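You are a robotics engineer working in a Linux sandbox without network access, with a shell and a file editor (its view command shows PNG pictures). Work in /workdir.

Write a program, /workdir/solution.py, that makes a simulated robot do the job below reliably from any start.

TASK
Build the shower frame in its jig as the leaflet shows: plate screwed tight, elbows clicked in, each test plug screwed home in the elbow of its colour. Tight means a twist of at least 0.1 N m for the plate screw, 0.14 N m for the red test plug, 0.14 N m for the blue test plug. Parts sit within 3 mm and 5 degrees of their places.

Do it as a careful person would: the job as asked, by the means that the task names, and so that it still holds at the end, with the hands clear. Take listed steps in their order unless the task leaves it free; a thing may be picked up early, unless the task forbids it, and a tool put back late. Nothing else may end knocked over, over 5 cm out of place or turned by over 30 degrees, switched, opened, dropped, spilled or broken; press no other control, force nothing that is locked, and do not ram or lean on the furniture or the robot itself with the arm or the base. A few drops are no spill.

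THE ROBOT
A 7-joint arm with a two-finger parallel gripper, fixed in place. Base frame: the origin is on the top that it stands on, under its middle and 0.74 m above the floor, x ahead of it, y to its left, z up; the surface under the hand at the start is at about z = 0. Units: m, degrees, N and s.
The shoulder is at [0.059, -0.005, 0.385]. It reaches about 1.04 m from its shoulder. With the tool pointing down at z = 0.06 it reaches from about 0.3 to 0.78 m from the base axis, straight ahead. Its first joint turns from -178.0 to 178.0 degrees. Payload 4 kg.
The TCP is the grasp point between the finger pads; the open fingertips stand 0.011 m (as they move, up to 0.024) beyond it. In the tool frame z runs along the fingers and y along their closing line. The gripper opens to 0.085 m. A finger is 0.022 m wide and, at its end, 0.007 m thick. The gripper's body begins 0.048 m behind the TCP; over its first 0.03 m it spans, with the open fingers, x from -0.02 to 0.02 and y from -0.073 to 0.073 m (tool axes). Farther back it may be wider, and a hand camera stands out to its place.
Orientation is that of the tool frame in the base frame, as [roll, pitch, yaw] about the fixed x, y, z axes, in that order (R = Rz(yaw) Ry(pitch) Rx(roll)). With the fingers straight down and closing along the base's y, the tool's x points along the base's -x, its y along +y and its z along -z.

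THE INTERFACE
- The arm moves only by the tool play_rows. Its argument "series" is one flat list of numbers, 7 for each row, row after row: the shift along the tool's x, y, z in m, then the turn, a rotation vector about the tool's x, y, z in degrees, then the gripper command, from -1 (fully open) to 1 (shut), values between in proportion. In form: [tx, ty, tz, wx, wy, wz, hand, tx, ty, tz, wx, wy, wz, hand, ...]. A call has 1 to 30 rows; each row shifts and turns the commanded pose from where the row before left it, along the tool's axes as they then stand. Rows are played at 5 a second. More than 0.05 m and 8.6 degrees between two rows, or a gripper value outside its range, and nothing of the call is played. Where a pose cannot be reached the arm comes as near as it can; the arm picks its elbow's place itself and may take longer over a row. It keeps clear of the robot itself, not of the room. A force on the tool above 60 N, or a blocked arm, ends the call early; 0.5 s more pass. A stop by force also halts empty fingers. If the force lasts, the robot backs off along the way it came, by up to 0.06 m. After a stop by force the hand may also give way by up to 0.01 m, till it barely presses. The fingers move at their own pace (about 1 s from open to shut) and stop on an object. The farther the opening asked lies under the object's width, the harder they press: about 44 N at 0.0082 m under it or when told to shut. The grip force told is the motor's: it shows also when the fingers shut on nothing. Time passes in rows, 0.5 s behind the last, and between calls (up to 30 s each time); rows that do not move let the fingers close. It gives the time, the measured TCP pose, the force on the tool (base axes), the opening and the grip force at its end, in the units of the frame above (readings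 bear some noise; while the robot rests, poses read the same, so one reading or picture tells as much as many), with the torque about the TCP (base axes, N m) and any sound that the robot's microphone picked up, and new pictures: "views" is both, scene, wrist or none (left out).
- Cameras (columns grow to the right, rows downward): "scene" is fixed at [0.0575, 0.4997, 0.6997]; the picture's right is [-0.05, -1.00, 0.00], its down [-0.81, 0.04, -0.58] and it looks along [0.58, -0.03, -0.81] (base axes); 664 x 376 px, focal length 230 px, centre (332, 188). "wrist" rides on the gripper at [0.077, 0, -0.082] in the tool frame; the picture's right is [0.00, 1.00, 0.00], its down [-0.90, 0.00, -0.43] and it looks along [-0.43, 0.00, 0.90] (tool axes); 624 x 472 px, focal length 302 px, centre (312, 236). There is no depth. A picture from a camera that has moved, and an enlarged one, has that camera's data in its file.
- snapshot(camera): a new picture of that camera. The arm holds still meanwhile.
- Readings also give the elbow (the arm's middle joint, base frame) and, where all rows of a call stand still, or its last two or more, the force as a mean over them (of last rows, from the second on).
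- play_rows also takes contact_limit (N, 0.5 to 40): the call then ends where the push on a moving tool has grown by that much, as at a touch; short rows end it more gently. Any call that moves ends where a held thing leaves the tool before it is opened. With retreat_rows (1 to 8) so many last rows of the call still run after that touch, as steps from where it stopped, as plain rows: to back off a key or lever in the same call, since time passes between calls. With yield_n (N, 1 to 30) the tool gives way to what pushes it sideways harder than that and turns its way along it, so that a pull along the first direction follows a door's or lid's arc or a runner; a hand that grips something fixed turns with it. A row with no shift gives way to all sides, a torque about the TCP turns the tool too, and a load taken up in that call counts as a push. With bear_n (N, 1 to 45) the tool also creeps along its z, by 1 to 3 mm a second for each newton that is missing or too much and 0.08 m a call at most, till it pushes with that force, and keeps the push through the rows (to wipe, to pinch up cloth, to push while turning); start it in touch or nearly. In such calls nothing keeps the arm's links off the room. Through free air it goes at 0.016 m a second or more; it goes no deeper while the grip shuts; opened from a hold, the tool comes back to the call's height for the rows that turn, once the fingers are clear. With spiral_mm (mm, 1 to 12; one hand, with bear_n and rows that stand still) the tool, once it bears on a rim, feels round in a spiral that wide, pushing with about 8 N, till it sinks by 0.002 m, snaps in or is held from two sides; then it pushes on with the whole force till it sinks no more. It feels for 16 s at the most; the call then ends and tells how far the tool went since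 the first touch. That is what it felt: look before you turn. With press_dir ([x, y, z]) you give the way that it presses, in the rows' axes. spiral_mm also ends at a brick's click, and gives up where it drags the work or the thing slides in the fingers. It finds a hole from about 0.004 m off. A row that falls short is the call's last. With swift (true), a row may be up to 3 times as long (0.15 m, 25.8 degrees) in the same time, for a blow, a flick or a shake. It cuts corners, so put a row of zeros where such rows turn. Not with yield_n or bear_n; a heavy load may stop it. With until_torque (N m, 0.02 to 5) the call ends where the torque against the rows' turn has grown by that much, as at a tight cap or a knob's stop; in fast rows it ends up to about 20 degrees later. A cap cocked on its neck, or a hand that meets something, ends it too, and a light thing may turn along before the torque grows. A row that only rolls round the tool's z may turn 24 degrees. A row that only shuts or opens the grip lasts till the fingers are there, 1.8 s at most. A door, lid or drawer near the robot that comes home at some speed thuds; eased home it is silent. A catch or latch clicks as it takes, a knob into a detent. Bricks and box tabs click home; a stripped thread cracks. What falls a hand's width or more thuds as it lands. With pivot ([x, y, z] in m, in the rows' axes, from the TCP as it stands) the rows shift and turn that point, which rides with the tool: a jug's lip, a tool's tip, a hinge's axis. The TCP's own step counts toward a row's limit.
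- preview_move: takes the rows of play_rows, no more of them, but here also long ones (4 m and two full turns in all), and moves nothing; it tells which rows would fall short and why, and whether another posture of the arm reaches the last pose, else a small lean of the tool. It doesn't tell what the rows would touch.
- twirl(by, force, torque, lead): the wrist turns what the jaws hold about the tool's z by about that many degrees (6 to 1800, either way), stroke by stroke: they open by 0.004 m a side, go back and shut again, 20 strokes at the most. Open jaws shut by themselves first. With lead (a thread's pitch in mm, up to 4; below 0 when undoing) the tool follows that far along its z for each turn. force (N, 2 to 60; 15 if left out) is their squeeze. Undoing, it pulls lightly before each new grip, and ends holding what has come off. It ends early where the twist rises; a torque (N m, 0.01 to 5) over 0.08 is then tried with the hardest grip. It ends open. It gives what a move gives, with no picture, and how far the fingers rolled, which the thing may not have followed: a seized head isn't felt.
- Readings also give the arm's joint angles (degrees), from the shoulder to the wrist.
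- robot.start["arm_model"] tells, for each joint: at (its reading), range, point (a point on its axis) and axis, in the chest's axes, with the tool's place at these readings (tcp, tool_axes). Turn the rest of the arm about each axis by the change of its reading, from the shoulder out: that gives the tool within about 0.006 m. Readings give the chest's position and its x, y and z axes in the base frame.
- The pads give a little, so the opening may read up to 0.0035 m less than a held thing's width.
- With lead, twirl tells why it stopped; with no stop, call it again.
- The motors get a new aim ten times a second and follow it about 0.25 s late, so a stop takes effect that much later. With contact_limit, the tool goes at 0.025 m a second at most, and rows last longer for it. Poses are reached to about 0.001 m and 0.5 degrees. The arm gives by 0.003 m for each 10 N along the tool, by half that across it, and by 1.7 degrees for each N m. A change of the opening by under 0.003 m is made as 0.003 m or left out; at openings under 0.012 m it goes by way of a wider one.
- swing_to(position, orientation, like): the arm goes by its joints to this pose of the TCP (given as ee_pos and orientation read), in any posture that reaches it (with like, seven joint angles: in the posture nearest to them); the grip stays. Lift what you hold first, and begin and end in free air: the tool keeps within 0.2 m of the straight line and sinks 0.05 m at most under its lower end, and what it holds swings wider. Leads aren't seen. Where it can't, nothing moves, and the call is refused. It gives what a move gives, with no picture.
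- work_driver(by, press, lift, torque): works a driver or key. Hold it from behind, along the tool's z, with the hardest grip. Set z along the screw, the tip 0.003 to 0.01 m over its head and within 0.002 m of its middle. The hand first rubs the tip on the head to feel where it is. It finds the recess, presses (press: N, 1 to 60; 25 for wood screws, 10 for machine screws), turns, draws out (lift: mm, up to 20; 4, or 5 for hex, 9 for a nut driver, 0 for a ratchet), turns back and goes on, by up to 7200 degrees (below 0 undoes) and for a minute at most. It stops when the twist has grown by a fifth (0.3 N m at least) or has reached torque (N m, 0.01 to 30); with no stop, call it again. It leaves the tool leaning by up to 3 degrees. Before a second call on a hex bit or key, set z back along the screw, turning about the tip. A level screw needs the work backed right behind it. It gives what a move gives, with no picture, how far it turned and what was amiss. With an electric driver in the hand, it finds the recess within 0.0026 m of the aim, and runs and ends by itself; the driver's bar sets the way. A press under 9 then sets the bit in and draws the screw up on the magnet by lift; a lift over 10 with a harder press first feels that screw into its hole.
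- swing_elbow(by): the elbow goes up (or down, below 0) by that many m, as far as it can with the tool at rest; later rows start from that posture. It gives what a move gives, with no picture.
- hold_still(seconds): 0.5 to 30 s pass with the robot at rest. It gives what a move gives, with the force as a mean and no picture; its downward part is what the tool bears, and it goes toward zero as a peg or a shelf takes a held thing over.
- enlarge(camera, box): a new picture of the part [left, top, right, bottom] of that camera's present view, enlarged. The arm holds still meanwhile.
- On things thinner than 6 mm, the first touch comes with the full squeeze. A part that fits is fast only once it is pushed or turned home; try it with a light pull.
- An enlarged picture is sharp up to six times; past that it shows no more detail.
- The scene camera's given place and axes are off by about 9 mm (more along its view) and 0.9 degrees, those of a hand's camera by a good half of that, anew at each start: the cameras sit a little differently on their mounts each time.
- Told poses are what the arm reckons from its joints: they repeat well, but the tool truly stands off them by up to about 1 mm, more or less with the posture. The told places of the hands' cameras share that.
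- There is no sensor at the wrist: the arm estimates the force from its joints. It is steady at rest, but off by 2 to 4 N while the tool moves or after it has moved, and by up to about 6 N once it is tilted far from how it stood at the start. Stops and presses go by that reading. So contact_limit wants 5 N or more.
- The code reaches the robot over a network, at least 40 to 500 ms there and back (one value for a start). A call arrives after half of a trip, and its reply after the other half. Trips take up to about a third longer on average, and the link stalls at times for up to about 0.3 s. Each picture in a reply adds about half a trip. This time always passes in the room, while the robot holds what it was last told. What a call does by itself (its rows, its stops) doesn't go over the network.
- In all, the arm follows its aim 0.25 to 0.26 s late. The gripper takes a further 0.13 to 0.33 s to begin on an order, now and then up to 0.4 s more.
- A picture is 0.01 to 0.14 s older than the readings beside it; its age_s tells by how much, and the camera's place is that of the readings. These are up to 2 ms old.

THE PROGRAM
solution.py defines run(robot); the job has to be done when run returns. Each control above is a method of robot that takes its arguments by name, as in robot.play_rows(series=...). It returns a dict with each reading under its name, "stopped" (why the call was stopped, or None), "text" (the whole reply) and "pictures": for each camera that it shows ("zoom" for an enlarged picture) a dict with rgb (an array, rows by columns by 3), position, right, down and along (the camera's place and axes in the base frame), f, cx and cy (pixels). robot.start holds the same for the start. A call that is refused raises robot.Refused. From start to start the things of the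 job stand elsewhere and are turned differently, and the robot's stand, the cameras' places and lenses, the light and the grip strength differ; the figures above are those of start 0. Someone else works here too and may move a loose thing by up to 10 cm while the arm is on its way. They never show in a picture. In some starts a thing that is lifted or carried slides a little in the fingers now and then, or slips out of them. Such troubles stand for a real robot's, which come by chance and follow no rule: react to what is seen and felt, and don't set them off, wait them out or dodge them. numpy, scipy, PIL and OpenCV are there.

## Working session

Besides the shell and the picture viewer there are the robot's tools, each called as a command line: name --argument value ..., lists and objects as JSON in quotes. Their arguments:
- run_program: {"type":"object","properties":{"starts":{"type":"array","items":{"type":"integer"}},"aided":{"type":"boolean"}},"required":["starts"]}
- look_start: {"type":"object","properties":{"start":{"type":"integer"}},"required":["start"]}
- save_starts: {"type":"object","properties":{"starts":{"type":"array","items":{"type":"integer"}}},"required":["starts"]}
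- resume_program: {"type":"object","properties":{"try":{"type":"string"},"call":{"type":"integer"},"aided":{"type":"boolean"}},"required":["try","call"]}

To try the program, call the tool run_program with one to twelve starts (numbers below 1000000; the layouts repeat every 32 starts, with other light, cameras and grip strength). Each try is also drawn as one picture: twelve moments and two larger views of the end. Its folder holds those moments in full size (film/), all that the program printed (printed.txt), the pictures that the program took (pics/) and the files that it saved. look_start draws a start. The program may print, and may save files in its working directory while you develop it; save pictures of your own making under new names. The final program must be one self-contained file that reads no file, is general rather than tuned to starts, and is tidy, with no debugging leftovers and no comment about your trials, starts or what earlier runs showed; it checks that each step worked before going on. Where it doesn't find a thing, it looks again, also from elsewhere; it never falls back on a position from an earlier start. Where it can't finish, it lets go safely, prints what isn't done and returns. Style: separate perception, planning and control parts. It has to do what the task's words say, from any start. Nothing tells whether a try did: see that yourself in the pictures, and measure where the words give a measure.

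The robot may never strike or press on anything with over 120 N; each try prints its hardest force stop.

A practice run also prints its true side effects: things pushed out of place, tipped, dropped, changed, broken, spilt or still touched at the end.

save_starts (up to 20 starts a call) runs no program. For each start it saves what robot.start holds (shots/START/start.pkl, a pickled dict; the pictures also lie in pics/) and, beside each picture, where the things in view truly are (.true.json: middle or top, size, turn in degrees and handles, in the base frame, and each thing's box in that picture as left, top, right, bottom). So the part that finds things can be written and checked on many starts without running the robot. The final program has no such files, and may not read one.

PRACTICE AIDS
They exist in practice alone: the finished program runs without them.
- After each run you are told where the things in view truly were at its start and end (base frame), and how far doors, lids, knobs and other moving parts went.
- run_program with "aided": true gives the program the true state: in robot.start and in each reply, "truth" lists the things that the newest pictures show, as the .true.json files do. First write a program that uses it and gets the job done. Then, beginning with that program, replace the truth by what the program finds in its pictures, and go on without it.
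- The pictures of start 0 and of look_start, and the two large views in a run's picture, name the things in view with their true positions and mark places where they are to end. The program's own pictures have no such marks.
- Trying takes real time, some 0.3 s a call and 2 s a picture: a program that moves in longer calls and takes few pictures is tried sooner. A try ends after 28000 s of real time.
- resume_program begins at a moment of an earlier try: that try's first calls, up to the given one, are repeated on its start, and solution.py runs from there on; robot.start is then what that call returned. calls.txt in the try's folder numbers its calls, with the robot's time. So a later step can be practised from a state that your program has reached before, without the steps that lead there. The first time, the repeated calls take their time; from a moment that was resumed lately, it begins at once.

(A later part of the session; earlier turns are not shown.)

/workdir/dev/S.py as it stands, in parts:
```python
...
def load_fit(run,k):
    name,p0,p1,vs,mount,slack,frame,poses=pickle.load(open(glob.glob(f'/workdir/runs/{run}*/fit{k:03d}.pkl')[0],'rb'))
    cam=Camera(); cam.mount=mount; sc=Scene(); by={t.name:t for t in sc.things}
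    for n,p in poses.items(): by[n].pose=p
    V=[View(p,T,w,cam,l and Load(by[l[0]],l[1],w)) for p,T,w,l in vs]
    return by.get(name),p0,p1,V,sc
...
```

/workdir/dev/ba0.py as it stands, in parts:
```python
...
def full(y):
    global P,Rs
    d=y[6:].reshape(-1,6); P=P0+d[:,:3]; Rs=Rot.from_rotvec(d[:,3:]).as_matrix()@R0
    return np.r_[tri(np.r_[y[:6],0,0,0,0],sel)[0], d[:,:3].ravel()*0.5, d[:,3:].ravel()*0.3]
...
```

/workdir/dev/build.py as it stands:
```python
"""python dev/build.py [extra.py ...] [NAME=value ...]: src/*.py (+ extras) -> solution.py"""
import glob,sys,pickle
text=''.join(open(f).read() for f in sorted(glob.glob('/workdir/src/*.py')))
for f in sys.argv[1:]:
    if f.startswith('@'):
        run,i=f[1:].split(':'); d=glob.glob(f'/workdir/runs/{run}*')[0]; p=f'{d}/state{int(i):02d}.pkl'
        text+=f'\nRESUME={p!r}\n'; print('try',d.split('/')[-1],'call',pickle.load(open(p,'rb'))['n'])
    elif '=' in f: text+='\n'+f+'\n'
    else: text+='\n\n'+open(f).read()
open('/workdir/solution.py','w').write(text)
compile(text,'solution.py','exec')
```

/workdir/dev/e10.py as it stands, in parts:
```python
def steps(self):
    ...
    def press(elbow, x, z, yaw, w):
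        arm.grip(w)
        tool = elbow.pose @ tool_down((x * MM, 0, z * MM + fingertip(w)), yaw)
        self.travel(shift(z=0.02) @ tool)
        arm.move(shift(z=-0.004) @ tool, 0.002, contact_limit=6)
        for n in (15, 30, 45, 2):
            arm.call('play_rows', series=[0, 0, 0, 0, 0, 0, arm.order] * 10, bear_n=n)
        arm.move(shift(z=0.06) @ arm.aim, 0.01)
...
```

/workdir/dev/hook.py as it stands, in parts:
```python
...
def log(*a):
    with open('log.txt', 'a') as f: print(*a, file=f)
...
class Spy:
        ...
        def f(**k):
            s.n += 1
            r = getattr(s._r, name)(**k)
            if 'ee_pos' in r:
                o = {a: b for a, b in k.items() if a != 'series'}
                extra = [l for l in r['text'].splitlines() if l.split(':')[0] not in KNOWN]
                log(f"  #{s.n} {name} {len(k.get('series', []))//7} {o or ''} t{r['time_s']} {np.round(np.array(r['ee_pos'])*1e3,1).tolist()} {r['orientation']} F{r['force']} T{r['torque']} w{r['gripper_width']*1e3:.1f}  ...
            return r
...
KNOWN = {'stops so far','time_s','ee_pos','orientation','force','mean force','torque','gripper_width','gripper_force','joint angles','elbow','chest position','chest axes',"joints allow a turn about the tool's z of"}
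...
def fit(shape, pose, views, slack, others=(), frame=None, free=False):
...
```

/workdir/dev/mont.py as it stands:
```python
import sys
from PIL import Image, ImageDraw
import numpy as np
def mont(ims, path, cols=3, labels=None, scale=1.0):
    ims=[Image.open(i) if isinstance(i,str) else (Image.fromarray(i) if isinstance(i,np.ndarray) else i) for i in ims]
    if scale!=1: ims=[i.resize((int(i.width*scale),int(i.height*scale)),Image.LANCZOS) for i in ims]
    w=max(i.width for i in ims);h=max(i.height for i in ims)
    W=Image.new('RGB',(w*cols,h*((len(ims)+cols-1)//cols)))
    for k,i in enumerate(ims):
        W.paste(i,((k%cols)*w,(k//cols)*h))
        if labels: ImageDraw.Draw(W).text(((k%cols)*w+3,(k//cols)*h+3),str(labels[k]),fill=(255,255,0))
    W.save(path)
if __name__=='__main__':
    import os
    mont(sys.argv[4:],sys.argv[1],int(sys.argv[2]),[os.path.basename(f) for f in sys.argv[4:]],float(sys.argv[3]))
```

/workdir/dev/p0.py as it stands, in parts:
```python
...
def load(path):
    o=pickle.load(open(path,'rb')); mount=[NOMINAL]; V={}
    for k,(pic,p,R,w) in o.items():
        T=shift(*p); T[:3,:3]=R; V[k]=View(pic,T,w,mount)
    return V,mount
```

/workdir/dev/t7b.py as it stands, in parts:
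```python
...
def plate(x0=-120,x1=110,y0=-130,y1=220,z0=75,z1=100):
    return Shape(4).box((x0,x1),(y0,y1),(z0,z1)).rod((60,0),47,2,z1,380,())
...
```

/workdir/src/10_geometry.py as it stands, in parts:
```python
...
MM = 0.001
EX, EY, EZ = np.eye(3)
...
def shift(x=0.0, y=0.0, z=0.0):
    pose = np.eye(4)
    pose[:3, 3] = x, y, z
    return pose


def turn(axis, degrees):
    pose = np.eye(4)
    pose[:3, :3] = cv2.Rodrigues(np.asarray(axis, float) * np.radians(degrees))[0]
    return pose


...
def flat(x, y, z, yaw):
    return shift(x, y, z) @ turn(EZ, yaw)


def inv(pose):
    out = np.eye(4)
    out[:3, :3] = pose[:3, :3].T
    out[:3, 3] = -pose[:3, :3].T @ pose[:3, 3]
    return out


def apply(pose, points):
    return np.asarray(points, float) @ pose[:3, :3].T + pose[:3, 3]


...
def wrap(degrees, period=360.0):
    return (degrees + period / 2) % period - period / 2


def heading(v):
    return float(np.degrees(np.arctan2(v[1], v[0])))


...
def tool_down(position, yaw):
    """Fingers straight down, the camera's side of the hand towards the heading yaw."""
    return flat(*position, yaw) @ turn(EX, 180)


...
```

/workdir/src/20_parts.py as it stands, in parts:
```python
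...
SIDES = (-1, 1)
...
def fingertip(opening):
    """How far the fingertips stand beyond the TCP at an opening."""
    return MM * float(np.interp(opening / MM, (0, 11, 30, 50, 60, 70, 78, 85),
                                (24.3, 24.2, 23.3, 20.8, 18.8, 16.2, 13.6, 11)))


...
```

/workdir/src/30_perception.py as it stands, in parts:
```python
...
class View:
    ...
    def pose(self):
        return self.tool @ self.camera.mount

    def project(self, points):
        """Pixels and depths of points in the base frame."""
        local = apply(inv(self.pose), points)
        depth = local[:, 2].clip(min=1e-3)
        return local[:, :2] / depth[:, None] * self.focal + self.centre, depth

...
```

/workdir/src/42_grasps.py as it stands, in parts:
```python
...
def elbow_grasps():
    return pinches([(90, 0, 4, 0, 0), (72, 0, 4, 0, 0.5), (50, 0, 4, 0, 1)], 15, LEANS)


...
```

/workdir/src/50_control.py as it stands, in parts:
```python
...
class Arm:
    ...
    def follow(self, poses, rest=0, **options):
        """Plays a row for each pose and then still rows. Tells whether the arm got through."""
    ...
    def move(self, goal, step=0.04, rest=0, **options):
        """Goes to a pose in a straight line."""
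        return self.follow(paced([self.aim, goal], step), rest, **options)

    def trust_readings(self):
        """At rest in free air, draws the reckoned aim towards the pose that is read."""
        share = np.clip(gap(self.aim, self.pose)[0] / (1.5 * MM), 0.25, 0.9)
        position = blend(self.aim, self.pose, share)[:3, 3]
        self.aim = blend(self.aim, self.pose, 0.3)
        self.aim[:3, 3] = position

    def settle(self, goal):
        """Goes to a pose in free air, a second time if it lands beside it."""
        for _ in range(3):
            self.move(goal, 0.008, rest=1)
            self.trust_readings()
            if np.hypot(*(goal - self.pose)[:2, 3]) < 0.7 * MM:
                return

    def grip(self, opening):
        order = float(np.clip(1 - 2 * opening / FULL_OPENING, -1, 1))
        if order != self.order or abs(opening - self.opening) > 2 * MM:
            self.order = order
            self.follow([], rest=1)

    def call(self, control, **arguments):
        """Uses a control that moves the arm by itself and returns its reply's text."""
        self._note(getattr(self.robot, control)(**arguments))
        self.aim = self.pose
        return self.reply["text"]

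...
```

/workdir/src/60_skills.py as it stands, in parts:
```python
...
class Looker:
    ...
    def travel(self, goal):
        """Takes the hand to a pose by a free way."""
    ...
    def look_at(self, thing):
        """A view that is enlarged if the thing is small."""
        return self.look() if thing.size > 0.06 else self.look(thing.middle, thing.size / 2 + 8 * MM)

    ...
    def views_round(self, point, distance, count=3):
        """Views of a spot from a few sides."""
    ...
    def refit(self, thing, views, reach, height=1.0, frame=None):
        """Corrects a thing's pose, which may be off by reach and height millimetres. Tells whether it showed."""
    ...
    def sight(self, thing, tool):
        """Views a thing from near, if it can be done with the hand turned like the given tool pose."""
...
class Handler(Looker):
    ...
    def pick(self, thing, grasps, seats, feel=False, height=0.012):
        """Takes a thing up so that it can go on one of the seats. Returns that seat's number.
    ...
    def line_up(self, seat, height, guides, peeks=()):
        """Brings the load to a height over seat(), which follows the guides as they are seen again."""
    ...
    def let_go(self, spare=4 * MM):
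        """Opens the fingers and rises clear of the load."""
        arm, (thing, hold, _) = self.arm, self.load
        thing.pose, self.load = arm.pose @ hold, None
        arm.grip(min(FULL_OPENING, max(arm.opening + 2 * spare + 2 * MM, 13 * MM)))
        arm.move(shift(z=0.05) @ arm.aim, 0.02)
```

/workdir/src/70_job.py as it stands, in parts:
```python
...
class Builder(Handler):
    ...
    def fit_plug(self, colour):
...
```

```bash
cd /workdir/dev && cat > t17.py <<'E'
from S import *
def top(v,p,n=64,half=6.0):
    g=np.linspace(-half,half,n)*MM; P=np.stack([*np.meshgrid(g,g,indexing='ij'),np.full((n,n),4*MM)],-1).reshape(-1,3)+p[:3,3]
    return cv2.remap(v.rgb,v.project(P)[0].reshape(n,n,2).astype(np.float32),None,cv2.INTER_LINEAR)
def phase(v,p):
    a=np.radians(np.arange(0,360,5)); out=0
    for r in np.arange(1.2,3.1,0.3):
        P=np.c_[r*MM*np.cos(a),r*MM*np.sin(a),np.full(len(a),4*MM)]+p[:3,3]
        t=cv2.remap(v.tone,v.project(P)[0][None].astype(np.float32),None,cv2.INTER_LINEAR)[0].mean(1)
        out+=np.mean(t*np.exp(4j*a))
    return np.degrees(np.angle(out))/4,abs(out)
ims=[]
for k in list(range(3,25))+list(range(27,49)):
    th,p0,p1,V,sc=load_fit('026',k); ims.append(top(V[0],p1,90)); print(k,'%.0f %.1f'%phase(V[0],p1),end='; ')
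from PIL import Image
Image.fromarray(np.vstack([np.hstack(ims[i:i+11]) for i in range(0,44,11)])).save('/tmp/a.png')
E
python t17.py
```

```text
3 -20 2.3; 4 26 1.3; 5 -12 2.4; 6 41 1.3; 7 -2 1.8; 8 -4 2.0; 9 -5 1.7; 10 -3 1.7; 11 -3 1.9; 12 -3 1.9; 13 -3 1.8; 14 -2 1.4; 15 -4 1.8; 16 -5 1.6; 17 -1 1.7; 18 -2 1.7; 19 26 0.4; 20 5 0.4; 21 8 0.9; 22 11 0.8; 23 6 1.1; 24 8 1.4; 27 16 1.0; 28 -19 2.4; 29 31 1.0; 30 -6 1.2; 31 -40 0.7; 32 43 1.2; 33 44 1.5; 34 39 1.1; 35 43 1.4; 36 -45 1.9; 37 35 1.0; 38 37 1.0; 39 41 1.4; 40 44 0.9; 41 38 1.3; 42 38 1.6; 43 -27 2.2; 44 -28 2.5; 45 -33 2.0; 46 -35 1.4; 47 -35 2.0; 48 -39 1.6; 
```

View /tmp/a.png

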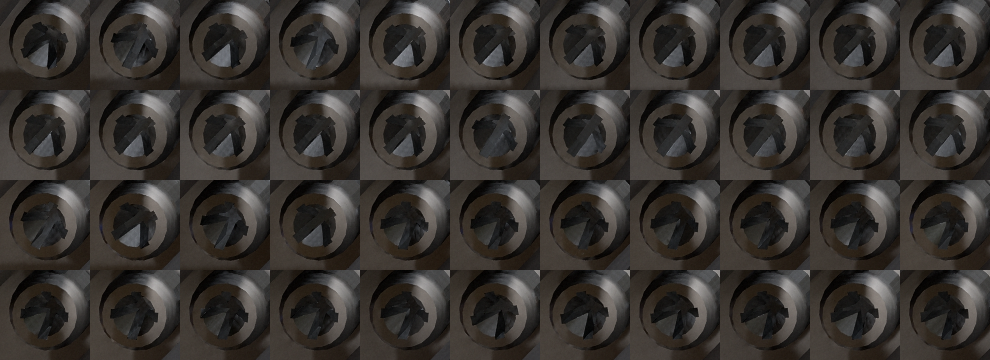

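```bash
cd /workdir
cat > dev/e12.py <<'E'
def steps(self):
    scene, arm = self.scene, self.arm
    def roll(deg, rate=22, rest=0, **o):
        n = int(np.ceil(abs(deg) / rate)); a = arm.aim
        return arm.follow([a @ turn(EZ, deg * (k + 1) / n) for k in range(n)], rest, **o)
    def press(elbow):
        w = 0.019; arm.grip(w)
        tool = elbow.pose @ tool_down((0, 0, 40 * MM + fingertip(w)), 180)
        self.travel(shift(z=0.012) @ tool)
        arm.move(shift(z=-0.004) @ tool, 0.002, contact_limit=6)
        for n in (20, 25, 30, 45, 2):
            arm.call('play_rows', series=[0, 0, 0, 0, 0, 0, arm.order] * 6, bear_n=n)
            if 'heard' in arm.reply['text']: log({k: v for k, v in arm.reply.items() if k not in KNOWN and k != 'text'})
        arm.move(shift(z=0.04) @ arm.aim, 0.01)
    def put(colour):
        elbow = scene.elbows[colour]
        def seats():
            ring = apply(scene.plate.pose, ((75 if colour == "blue" else -75) * MM, 0, 0))
            clip = min(apply(scene.clip_noggin.pose, [(s * 75 * MM, 0, 0) for s in SIDES]), key=lambda point: np.linalg.norm(point - ring))
            return [flat(*ring[:2], scene.drilled_noggin.pose[2, 3] + 35 * MM, heading(clip - ring))]
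        views = self.views_round(scene.plate.middle, 0.22, 2)
        self.refit(scene.plate, views, 5, 0.3); self.refit(scene.drilled_noggin, views, 3, 0.3); self.refit(scene.clip_noggin, views, 3, 0.3)
        self.pick(elbow, elbow_grasps(), seats())
        self.line_up(lambda: seats()[0], 0.03, [])
        arm.settle(shift(z=0.012) @ seats()[0] @ inv(self.load.hold))
        arm.move(shift(z=-4 * MM) @ seats()[0] @ inv(self.load.hold), 0.0015, contact_limit=8)
        self.let_go()
        self.refit(elbow, [self.sight(elbow, arm.aim)], 3, 3)
        press(elbow)
        self.refit(elbow, [self.sight(elbow, arm.aim)], 3, 3)
    def seen(plug, yaw=25):
        found = fit(plug.shape, plug.pose, [self.look_at(plug)], (0.5 * MM, 0.5 * MM, 4 * MM, 0, 0, yaw)); plug.pose = found.pose
    def red():
        arm.aim = arm.pose; scene.elbows['red'].pose = flat(0.285, -0.216, 0, -179)
        put('red')
    def plug():
        plug, elbow = scene.plugs['red'], scene.elbows['red']
        self.fit_plug('red')
        out = heading(plug.pose[:3, 3] - self.reach.shoulder)
        arm.grip(41 * MM)
        def at(): return tool_down(plug.pose[:3, 3] + (0, 0, 9.5 * MM + fingertip(0.032)), heading(arm.aim[:3, 0]))
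        self.travel(tool_down(plug.pose[:3, 3] + (0, 0, 0.07), out + 90))
        for k in range(6):
            arm.move(at(), 0.006, rest=1); arm.trust_readings(); arm.grip(29 * MM); roll(180, until_torque=0.25); arm.grip(41 * MM)
            stopped = abs(wrap(heading(arm.aim[:3, 0]) - out + 90)) > 5
            roll(-wrap(out + 90 - heading(arm.aim[:3, 0]) - 170) - 170, rest=1); seen(plug, 90)
            if stopped: break
        for tq in (0.15, 0.2, 0.3, 0.45, 0.7, 1.2):
            arm.move(at(), 0.006, rest=1)
            arm.call('twirl', by=120, torque=tq, lead=0.02); arm.grip(41 * MM); seen(plug, 45)
        arm.move(shift(z=0.05) @ arm.aim, 0.01)
    def screw():
        s = scene.screws[1]; arm.grip(15 * MM); s.pose = flat(0.3555, 0.141, 0.081, 0)
        self.travel(tool_down(s.pose[:3, 3] + (0, 0, 0.04), 0)); self.refit(s, [self.look_at(s)], 2, 1)
        arm.settle(tool_down(s.pose[:3, 3] + (0, 0, 0.028), 0))
        arm.move(shift(z=-8 * MM) @ arm.aim, 0.0012, contact_limit=6)
        arm.move(tool_down((*s.pose[:2, 3], arm.pose[2, 3] + 0.8 * MM), 0), 0.002, rest=1); arm.trust_readings()
        home = arm.aim
        for w in (15 * MM, 0):
            for tq in (0.07, 0.1, 0.13, 0.17, 0.22):
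                res = []
                for k in range(4):
                    arm.grip(w); res.append(not roll(12, 4, until_torque=tq)); arm.grip(15 * MM); arm.move(home, 0.01)
                log('## w', w, 'tq', tq, res)
        arm.move(shift(z=0.05) @ arm.aim, 0.01)
    return [('x', None)] * 14 + [('red', red), ('plug', plug), ('screw', screw)]
Builder.steps = steps
E
python dev/build.py dev/hook.py dev/e12.py @023_start0:14
```

```text
try 023_start0 call 376
```

resume_program --try "023_start0" --call 376

```text
start 0: the program ran to its end; ended at 1490 s after 232 calls; force stops 0; side effects: none; picture: runs/027_start0/film.png
truly, at the start (base frame, m): housed stud middle [0.274, 0.603, 0.032], turned -19.0 degrees; housed stud middle [0.362, -0.053, 0.032], turned -180.0 degrees; drilled noggin middle [0.423, 0.498, 0.016], turned 1.0 degrees; clip noggin middle [0.234, 0.396, 0.029], turned 174.0 degrees; mixer plate middle [0.467, 0.235, 0.01], turned -97.0 degrees; plate screw middle [0.569, -0.085, 0.004], turned -20.0 degrees; red elbow tail middle [0.206, -0.218, 0.02], turned -88.0 degrees; red test plug middle [0.39, -0.211, 0.019], turned -92.0 degrees; plate screw middle [0.429, -0.133, 0.004], turned -22.0 degrees; blue elbow tail middle [0.214, -0.143, 0.02], turned -99.0 degrees; blue test plug middle [0.475, -0.167, 0.019], turned -16.0 degrees; leaflet middle [0.623, 0.16, 0.133], turned -90.0 degrees
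truly, at the end (base frame, m): housed stud middle [0.296, 0.3, 0.047], turned 0.0 degrees; housed stud middle [0.295, 0.03, 0.047], turned 180.0 degrees; drilled noggin middle [0.356, 0.165, 0.062], turned 90.0 degrees; clip noggin middle [0.236, 0.165, 0.075], turned -90.0 degrees; mixer plate middle [0.356, 0.165, 0.087], turned -93.0 degrees; plate screw middle [0.356, 0.14, 0.075], turned -118.0 degrees; red elbow tail middle [0.278, 0.24, 0.101], turned -90.0 degrees; red test plug middle [0.359, 0.24, 0.13], turned -29.0 degrees; plate screw middle [0.356, 0.19, 0.075], turned 57.0 degrees; blue elbow tail middle [0.214, -0.143, 0.02], turned -99.0 degrees; blue test plug middle [0.475, -0.167, 0.019], turned -16.0 degrees; leaflet middle [0.623, 0.16, 0.133], turned -90.0 degrees
```

```bash
cd /workdir && dev/L 027 14 16 | grep 'bear\|heard\|fit.* red\|twirl\|until\|left\|cl7' | grep -v weigh | sed "s/stopped: //; s/the commanded pose is now the measured one//; s/np.float64//g" | cut -c1-260; grep '^##' runs/027*/log.txt
```

```text
 fit4 refit red elbow s0.79 n407 (284.4 -215.7 -0.9 y-178.78 t0.0) d[ 0.58 -0.26 -0.89][0.   0.   0.22]
 fit5 refit red elbow s0.74 n323 (284.2 -215.8 -0.6 y-178.70 t0.0) d[0.19 0.09 0.33][0.   0.   0.08]
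 fit10 refit red elbow s0.85 n409 (359.2 241.6 81.0 y-179.82 t0.5) d[-0.    0.12 -1.1 ][ 0.    0.   -0.13]
  #405 p 6 {'bear_n': 20} t1112.7 [359.0,242.1,146.0] [179.9,-0.6,0.1] F[-1.5,-3.0,21.8] w19.2
  #406 p 6 {'bear_n': 25} t1114.5 [359.2,242.4,145.9] [179.9,-0.6,0.1] F[-2.2,-4.9,25.8] w19.6
  #407 p 6 {'bear_n': 30} t1116.2 [359.2,242.1,145.0] [179.9,-0.7,0.1] F[-0.7,-5.4,29.0] w19.6 heard: snap
{'stopped': None,'heard': 'snap','pictures': {}}
  #408 p 6 {'bear_n': 45} t1118.0 [359.3,242.1,145.0] [179.9,-0.9,0.2] F[-3.2,-7.8,45.4] w18.4
  #409 p 6 {'bear_n': 2} t1119.3 [359.1,242.2,145.3] [179.9,-0.7,0.1] F[1.3,-0.5,1.0] w19.2 stopped in row 4: the held thing left the tool; 
 fit11 refit red elbow s0.84 n429 (360.0 242.2 81.9 y-179.61 t0.5) d[-0.76 -0.55  0.84][-0.   -0.    0.22]
 fit12 refit red test plug s0.84 n233 (389.8 -210.8 -1.3 y87.67 t0.0) d[ 0.14 -0.35 -0.31][ 0.    0.   -0.73]
 fit13 refit red test plug s0.77 n250 (389.6 -210.8 -1.5 y87.49 t0.0) d[ 0.01  0.17 -0.17][ 0.    0.   -0.18]
  #427 p 13 {cl7} t1151.0 [359.2,242.1,156.3] [-179.6,-0.7,-29.9] F[1.7,-2.3,1.4] w10.1 heard: pop stopped in row 12: contact
left [-0.41 -0.15 -6.53]
  #428 p 1  t1152.2 [359.1,242.0,156.3] [-179.4,-1.1,-29.9] F[1.0,-2.3,0.8] w19.6 heard: snap
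 fit18 refit red test plug s0.79 n242 (359.5 242.1 114.0 y150.42 t0.2) d[ 0.16 -0.06 -1.35][0.   0.   0.26]
  #435 p 9 {'until_torque': 0.25} t1167.3 [359.9,241.4,146.0] [-179.7,0.1,-51.1] F[0.6,-1.8,0.1] w31.9
 fit19 seen red test plug s0.63 n274 (359.7 241.7 112.7 y149.11 t0.2) d[-0.41  0.29 -1.26][-0.  -0.  -1.3]
  #441 p 9 {'until_torque': 0.25} t1178.2 [359.6,241.7,144.6] [-179.8,0.0,-51.2] F[0.9,-0.3,-1.7] w31.9
 fit20 seen red test plug s0.60 n271 (360.0 240.6 111.8 y149.21 t0.2) d[-0.83  0.78 -0.92][0.   0.   0.09]
  #447 p 9 {'until_torque': 0.25} t1189.0 [359.8,240.7,144.5] [-179.7,0.0,-51.0] F[-1.1,-0.6,2.1] w31.9 heard: pop
 fit21 seen red test plug s0.61 n269 (360.1 240.5 112.5 y149.45 t0.2) d[-0.14  0.01  0.69][0.   0.   0.24]
  #453 p 9 {'until_torque': 0.25} t1197.4 [360.0,240.4,145.1] [179.8,-0.3,81.2] F[0.1,-0.5,0.1] w31.9 stopped in row 3: the torque grew by the amount asked; 
 fit22 seen red test plug s0.34 n259 (360.0 241.1 111.3 y163.53 t0.2) d[ 0.39 -0.44 -1.2 ][ 0.    0.   14.08]
  #458 twirl 0 {'by': 120,'torque': 0.15,'lead': 0.02} t1210.1 [359.4,240.5,143.9] [-179.8,-0.3,8.8] F[1.0,-2.4,-0.7] w47.1 fingers rolled: 120.0 strokes: 2
 fit23 seen red test plug s0.54 n263 (359.5 240.3 111.9 y164.57 t0.2) d[0.2  0.9  0.57][0.   0.   1.04]
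  #462 twirl 0 {'by': 120,'torque': 0.2,'lead': 0.02} t1221.1 [359.9,241.4,144.4] [-180.0,0.1,-111.0] F[0.1,-1.9,0.1] w47.1 fingers rolled: 120.0 strokes: 2
 fit24 seen red test plug s0.33 n254 (359.2 240.9 112.1 y174.23 t0.2) d[ 0.43 -0.51  0.2 ][0.   0.   9.67]
  #466 twirl 0 {'by': 120,'torque': 0.3,'lead': 0.02} t1246.4 [360.2,241.2,144.2] [179.8,-0.2,-141.5] F[-0.1,-1.5,-0.1] w46.7 fingers rolled: 120.0 strokes: 2
 fit25 seen red test plug s0.32 n251 (359.7 240.5 111.2 y150.52 t0.2) d[-0.48  0.31 -0.83][ -0.    -0.   -23.71]
  #470 twirl 0 {'by': 120,'torque': 0.45,'lead': 0.02} t1265.7 [359.7,240.6,144.1] [179.7,-0.4,-141.2] F[0.8,-0.1,0.7] w50.7 fingers rolled: 120.0 strokes: 2
 fit26 seen red test plug s0.49 n245 (360.1 241.1 110.4 y166.93 t0.2) d[-0.05 -0.74 -0.8 ][ 0.  -0.  16.4]
  #474 twirl 0 {'by': 120,'torque': 0.7,'lead': 0.02} t1288.3 [360.5,240.1,142.6] [-179.7,0.2,-168.9] F[-0.8,-1.2,0.7] w49.2 fingers rolled: 25.0 strokes: 2 the twist at the wrist rose to the torque asked for
 fit27 seen red test plug s0.52 n254 (359.4 240.5 109.0 y152.49 t0.2) d[ 0.54  0.78 -1.46][  0.     0.   -14.44]
  #478 twirl 0 {'by': 120,'torque': 1.2,'lead': 0.02} t1318.0 [358.9,240.0,141.1] [-179.5,-0.2,-88.0] F[0.8,0.3,0.2] w46.0 fingers rolled: 6.0 strokes: 2 the twist at the wrist rose to the torque asked for
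 fit28 seen red test plug s0.45 n245 (359.2 240.2 109.8 y151.65 t0.2) d[-0.03  0.37  0.79][ 0.   -0.   -0.84]
## w 0.015 tq 0.07 [False, True, False, False]
## w 0.015 tq 0.1 [False, False, False, False]
## w 0.015 tq 0.13 [False, False, False, False]
## w 0.015 tq 0.17 [False, False, False, False]
## w 0.015 tq 0.22 [False, False, False, False]
## w 0 tq 0.07 [True, False, False, True]
## w 0 tq 0.1 [True, True, True, True]
## w 0 tq 0.13 [False, True, False, True]
## w 0 tq 0.17 [False, True, True, True]
## w 0 tq 0.22 [True, False, False, False]
```

```bash
cd /workdir && grep -h 'stopped' runs/02[5-7]*/log.txt | sed 's/.*stopped/stopped/; s/row [0-9]*/row/' | sort | uniq -c | cut -c1-260; grep -A3 '#427\|#453' runs/027*/log.txt | cut -c1-150; cd dev; cat > t17.py <<'E'
from S import *
def phase(v,p,rs,z):
    a=np.radians(np.arange(0,360,3)); out=0
    for r in rs:
        P=np.c_[r*MM*np.cos(a),r*MM*np.sin(a),np.full(len(a),z*MM)]+p[:3,3]
        t=cv2.remap(v.tone,v.project(P)[0][None].astype(np.float32),None,cv2.INTER_LINEAR)[0].mean(1)
        out+=np.mean(t*np.exp(4j*a))/len(rs)
    return np.degrees(np.angle(out))/4,abs(out)*10
for rs in ((2.9,3.1,3.3,3.5),(3.2,3.4)):
  for k in list(range(3,25))+list(range(27,49)):
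    th,p0,p1,V,sc=load_fit('026',k); print('%.0f(%.0f)'%phase(V[0],p1,rs,4.15),end=' ' if k!=24 else '\n')
  print()
E
python t17.py
```

```text
     12 stopped in row: the force on the tool changed by as much as was asked; the commanded pose now lies on the row's line, as far along as the tool got
      2 stopped in row: the held thing left the tool; the commanded pose is now the measured one
     14 stopped in row: the torque grew by the amount asked; the commanded pose is now the measured one
      1 stopped': None, 'heard': 'snap', 'pictures': {}}
      2 stopped: the twist at the wrist rose to the torque asked for
  #427 play_rows 13 {'contact_limit': 7} t1151.0 [359.2, 242.1, 156.3] [-179.6, -0.7, -29.9] F[1.7, -2.3, 1.4] T[0.37, 0.32, 0.22] w10.1 q[-5, 63, -77
left [-0.41 -0.15 -6.53]
  #428 play_rows 1  t1152.2 [359.1, 242.0, 156.3] [-179.4, -1.1, -29.9] F[1.0, -2.3, 0.8] T[0.41, 0.14, 0.24] w19.6 q[-4, 63, -77, 117, 71, 68, -135] 
  #429 play_rows 5  t1153.8 [359.6, 242.9, 206.3] [-179.3, -1.1, -29.9] F[1.1, -0.5, 0.0] T[0.09, 0.16, 0.03] w19.6 q[-6, 58, -82, 114, 64, 72, -131] 
--
  #453 play_rows 9 {'until_torque': 0.25} t1197.4 [360.0, 240.4, 145.1] [179.8, -0.3, 81.2] F[0.1, -0.5, 0.1] T[0.25, 0.0, 0.05] w31.9 q[23, 37, -22, 
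  #454 play_rows 1  t1198.8 [360.1, 240.4, 145.1] [179.8, -0.3, 81.2] F[1.3, -0.9, -0.2] T[0.21, 0.06, 0.09] w41.6 q[23, 37, -22, 118, 26, 30, 18] ez0
  #455 play_rows 4  t1200.2 [360.5, 240.6, 145.5] [179.7, -0.2, 128.8] F[1.8, -0.5, 0.0] T[0.08, 0.29, 0.17] w41.6 q[13, 40, -36, 117, 41, 36, 51] ez0
 fit22 seen red test plug s0.34 n259 (360.0 241.1 111.3 y163.53 t0.2) d[ 0.39 -0.44 -1.2 ][ 0.    0.   14.08]
-21(2) 32(3) -26(3) 43(4) -15(2) -2(2) -2(2) -6(1) -3(2) -4(2) -12(1) -13(1) -17(2) -4(2) -16(1) -14(1) 31(2) 27(1) 16(2) 14(1) 9(2) 21(1)
25(2) -28(3) 33(3) -10(1) 40(3) 38(3) 40(3) 37(1) 39(3) 40(3) 36(2) 34(2) 39(4) 39(2) 38(3) 42(4) -37(2) -40(3) -41(3) -43(3) -44(4) -44(3) 
-16(1) 36(3) -31(3) 44(3) -21(2) 4(1) 1(1) -17(0) -3(1) -1(1) -31(1) -32(1) -31(1) -0(1) -33(1) -32(1) 36(2) 34(1) 24(1) 25(1) 16(1) 38(1)
28(2) -33(2) 32(2) -15(0) 37(2) 37(2) 39(2) 25(1) 37(3) 40(3) 32(1) 29(1) 39(3) 38(2) 37(3) 42(3) -40(2) -44(2) -44(2) 43(2) 45(3) 43(2) 
```

```bash
cd /workdir/dev; cat > t17.py <<'E'
from S import *
def top(v,p,n=81,half=6.0):
    g=np.linspace(-half,half,n)*MM; P=np.stack([*np.meshgrid(g,g,indexing='ij'),np.full((n,n),4.15*MM)],-1).reshape(-1,3)+p[:3,3]
    t=cv2.remap(v.tone,v.project(P)[0].reshape(n,n,2).astype(np.float32),None,cv2.INTER_LINEAR).mean(2)
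    return cv2.GaussianBlur(t,(0,0),0.8)-cv2.GaussianBlur(t,(0,0),3)
def same(a,b):
    return cv2.matchTemplate(a,b[22:59,22:59],cv2.TM_CCOEFF_NORMED).max()
for ks in (range(3,25),range(27,49)):
    T=[top(V[0],p1) for th,p0,p1,V,sc in (load_fit('026',k) for k in ks)]
    print(' '.join('%.2f'%same(a,b) for a,b in zip(T,T[1:])))
E
python t17.py
```

```text
0.24 0.30 0.34 0.30 0.92 0.94 0.92 0.95 0.95 0.93 0.93 0.93 0.88 0.89 0.95 0.27 0.59 0.84 0.94 0.95 0.88
0.28 0.27 0.31 0.39 0.75 0.79 0.71 0.77 0.73 0.65 0.82 0.68 0.78 0.77 0.73 0.41 0.77 0.83 0.84 0.82 0.86
```

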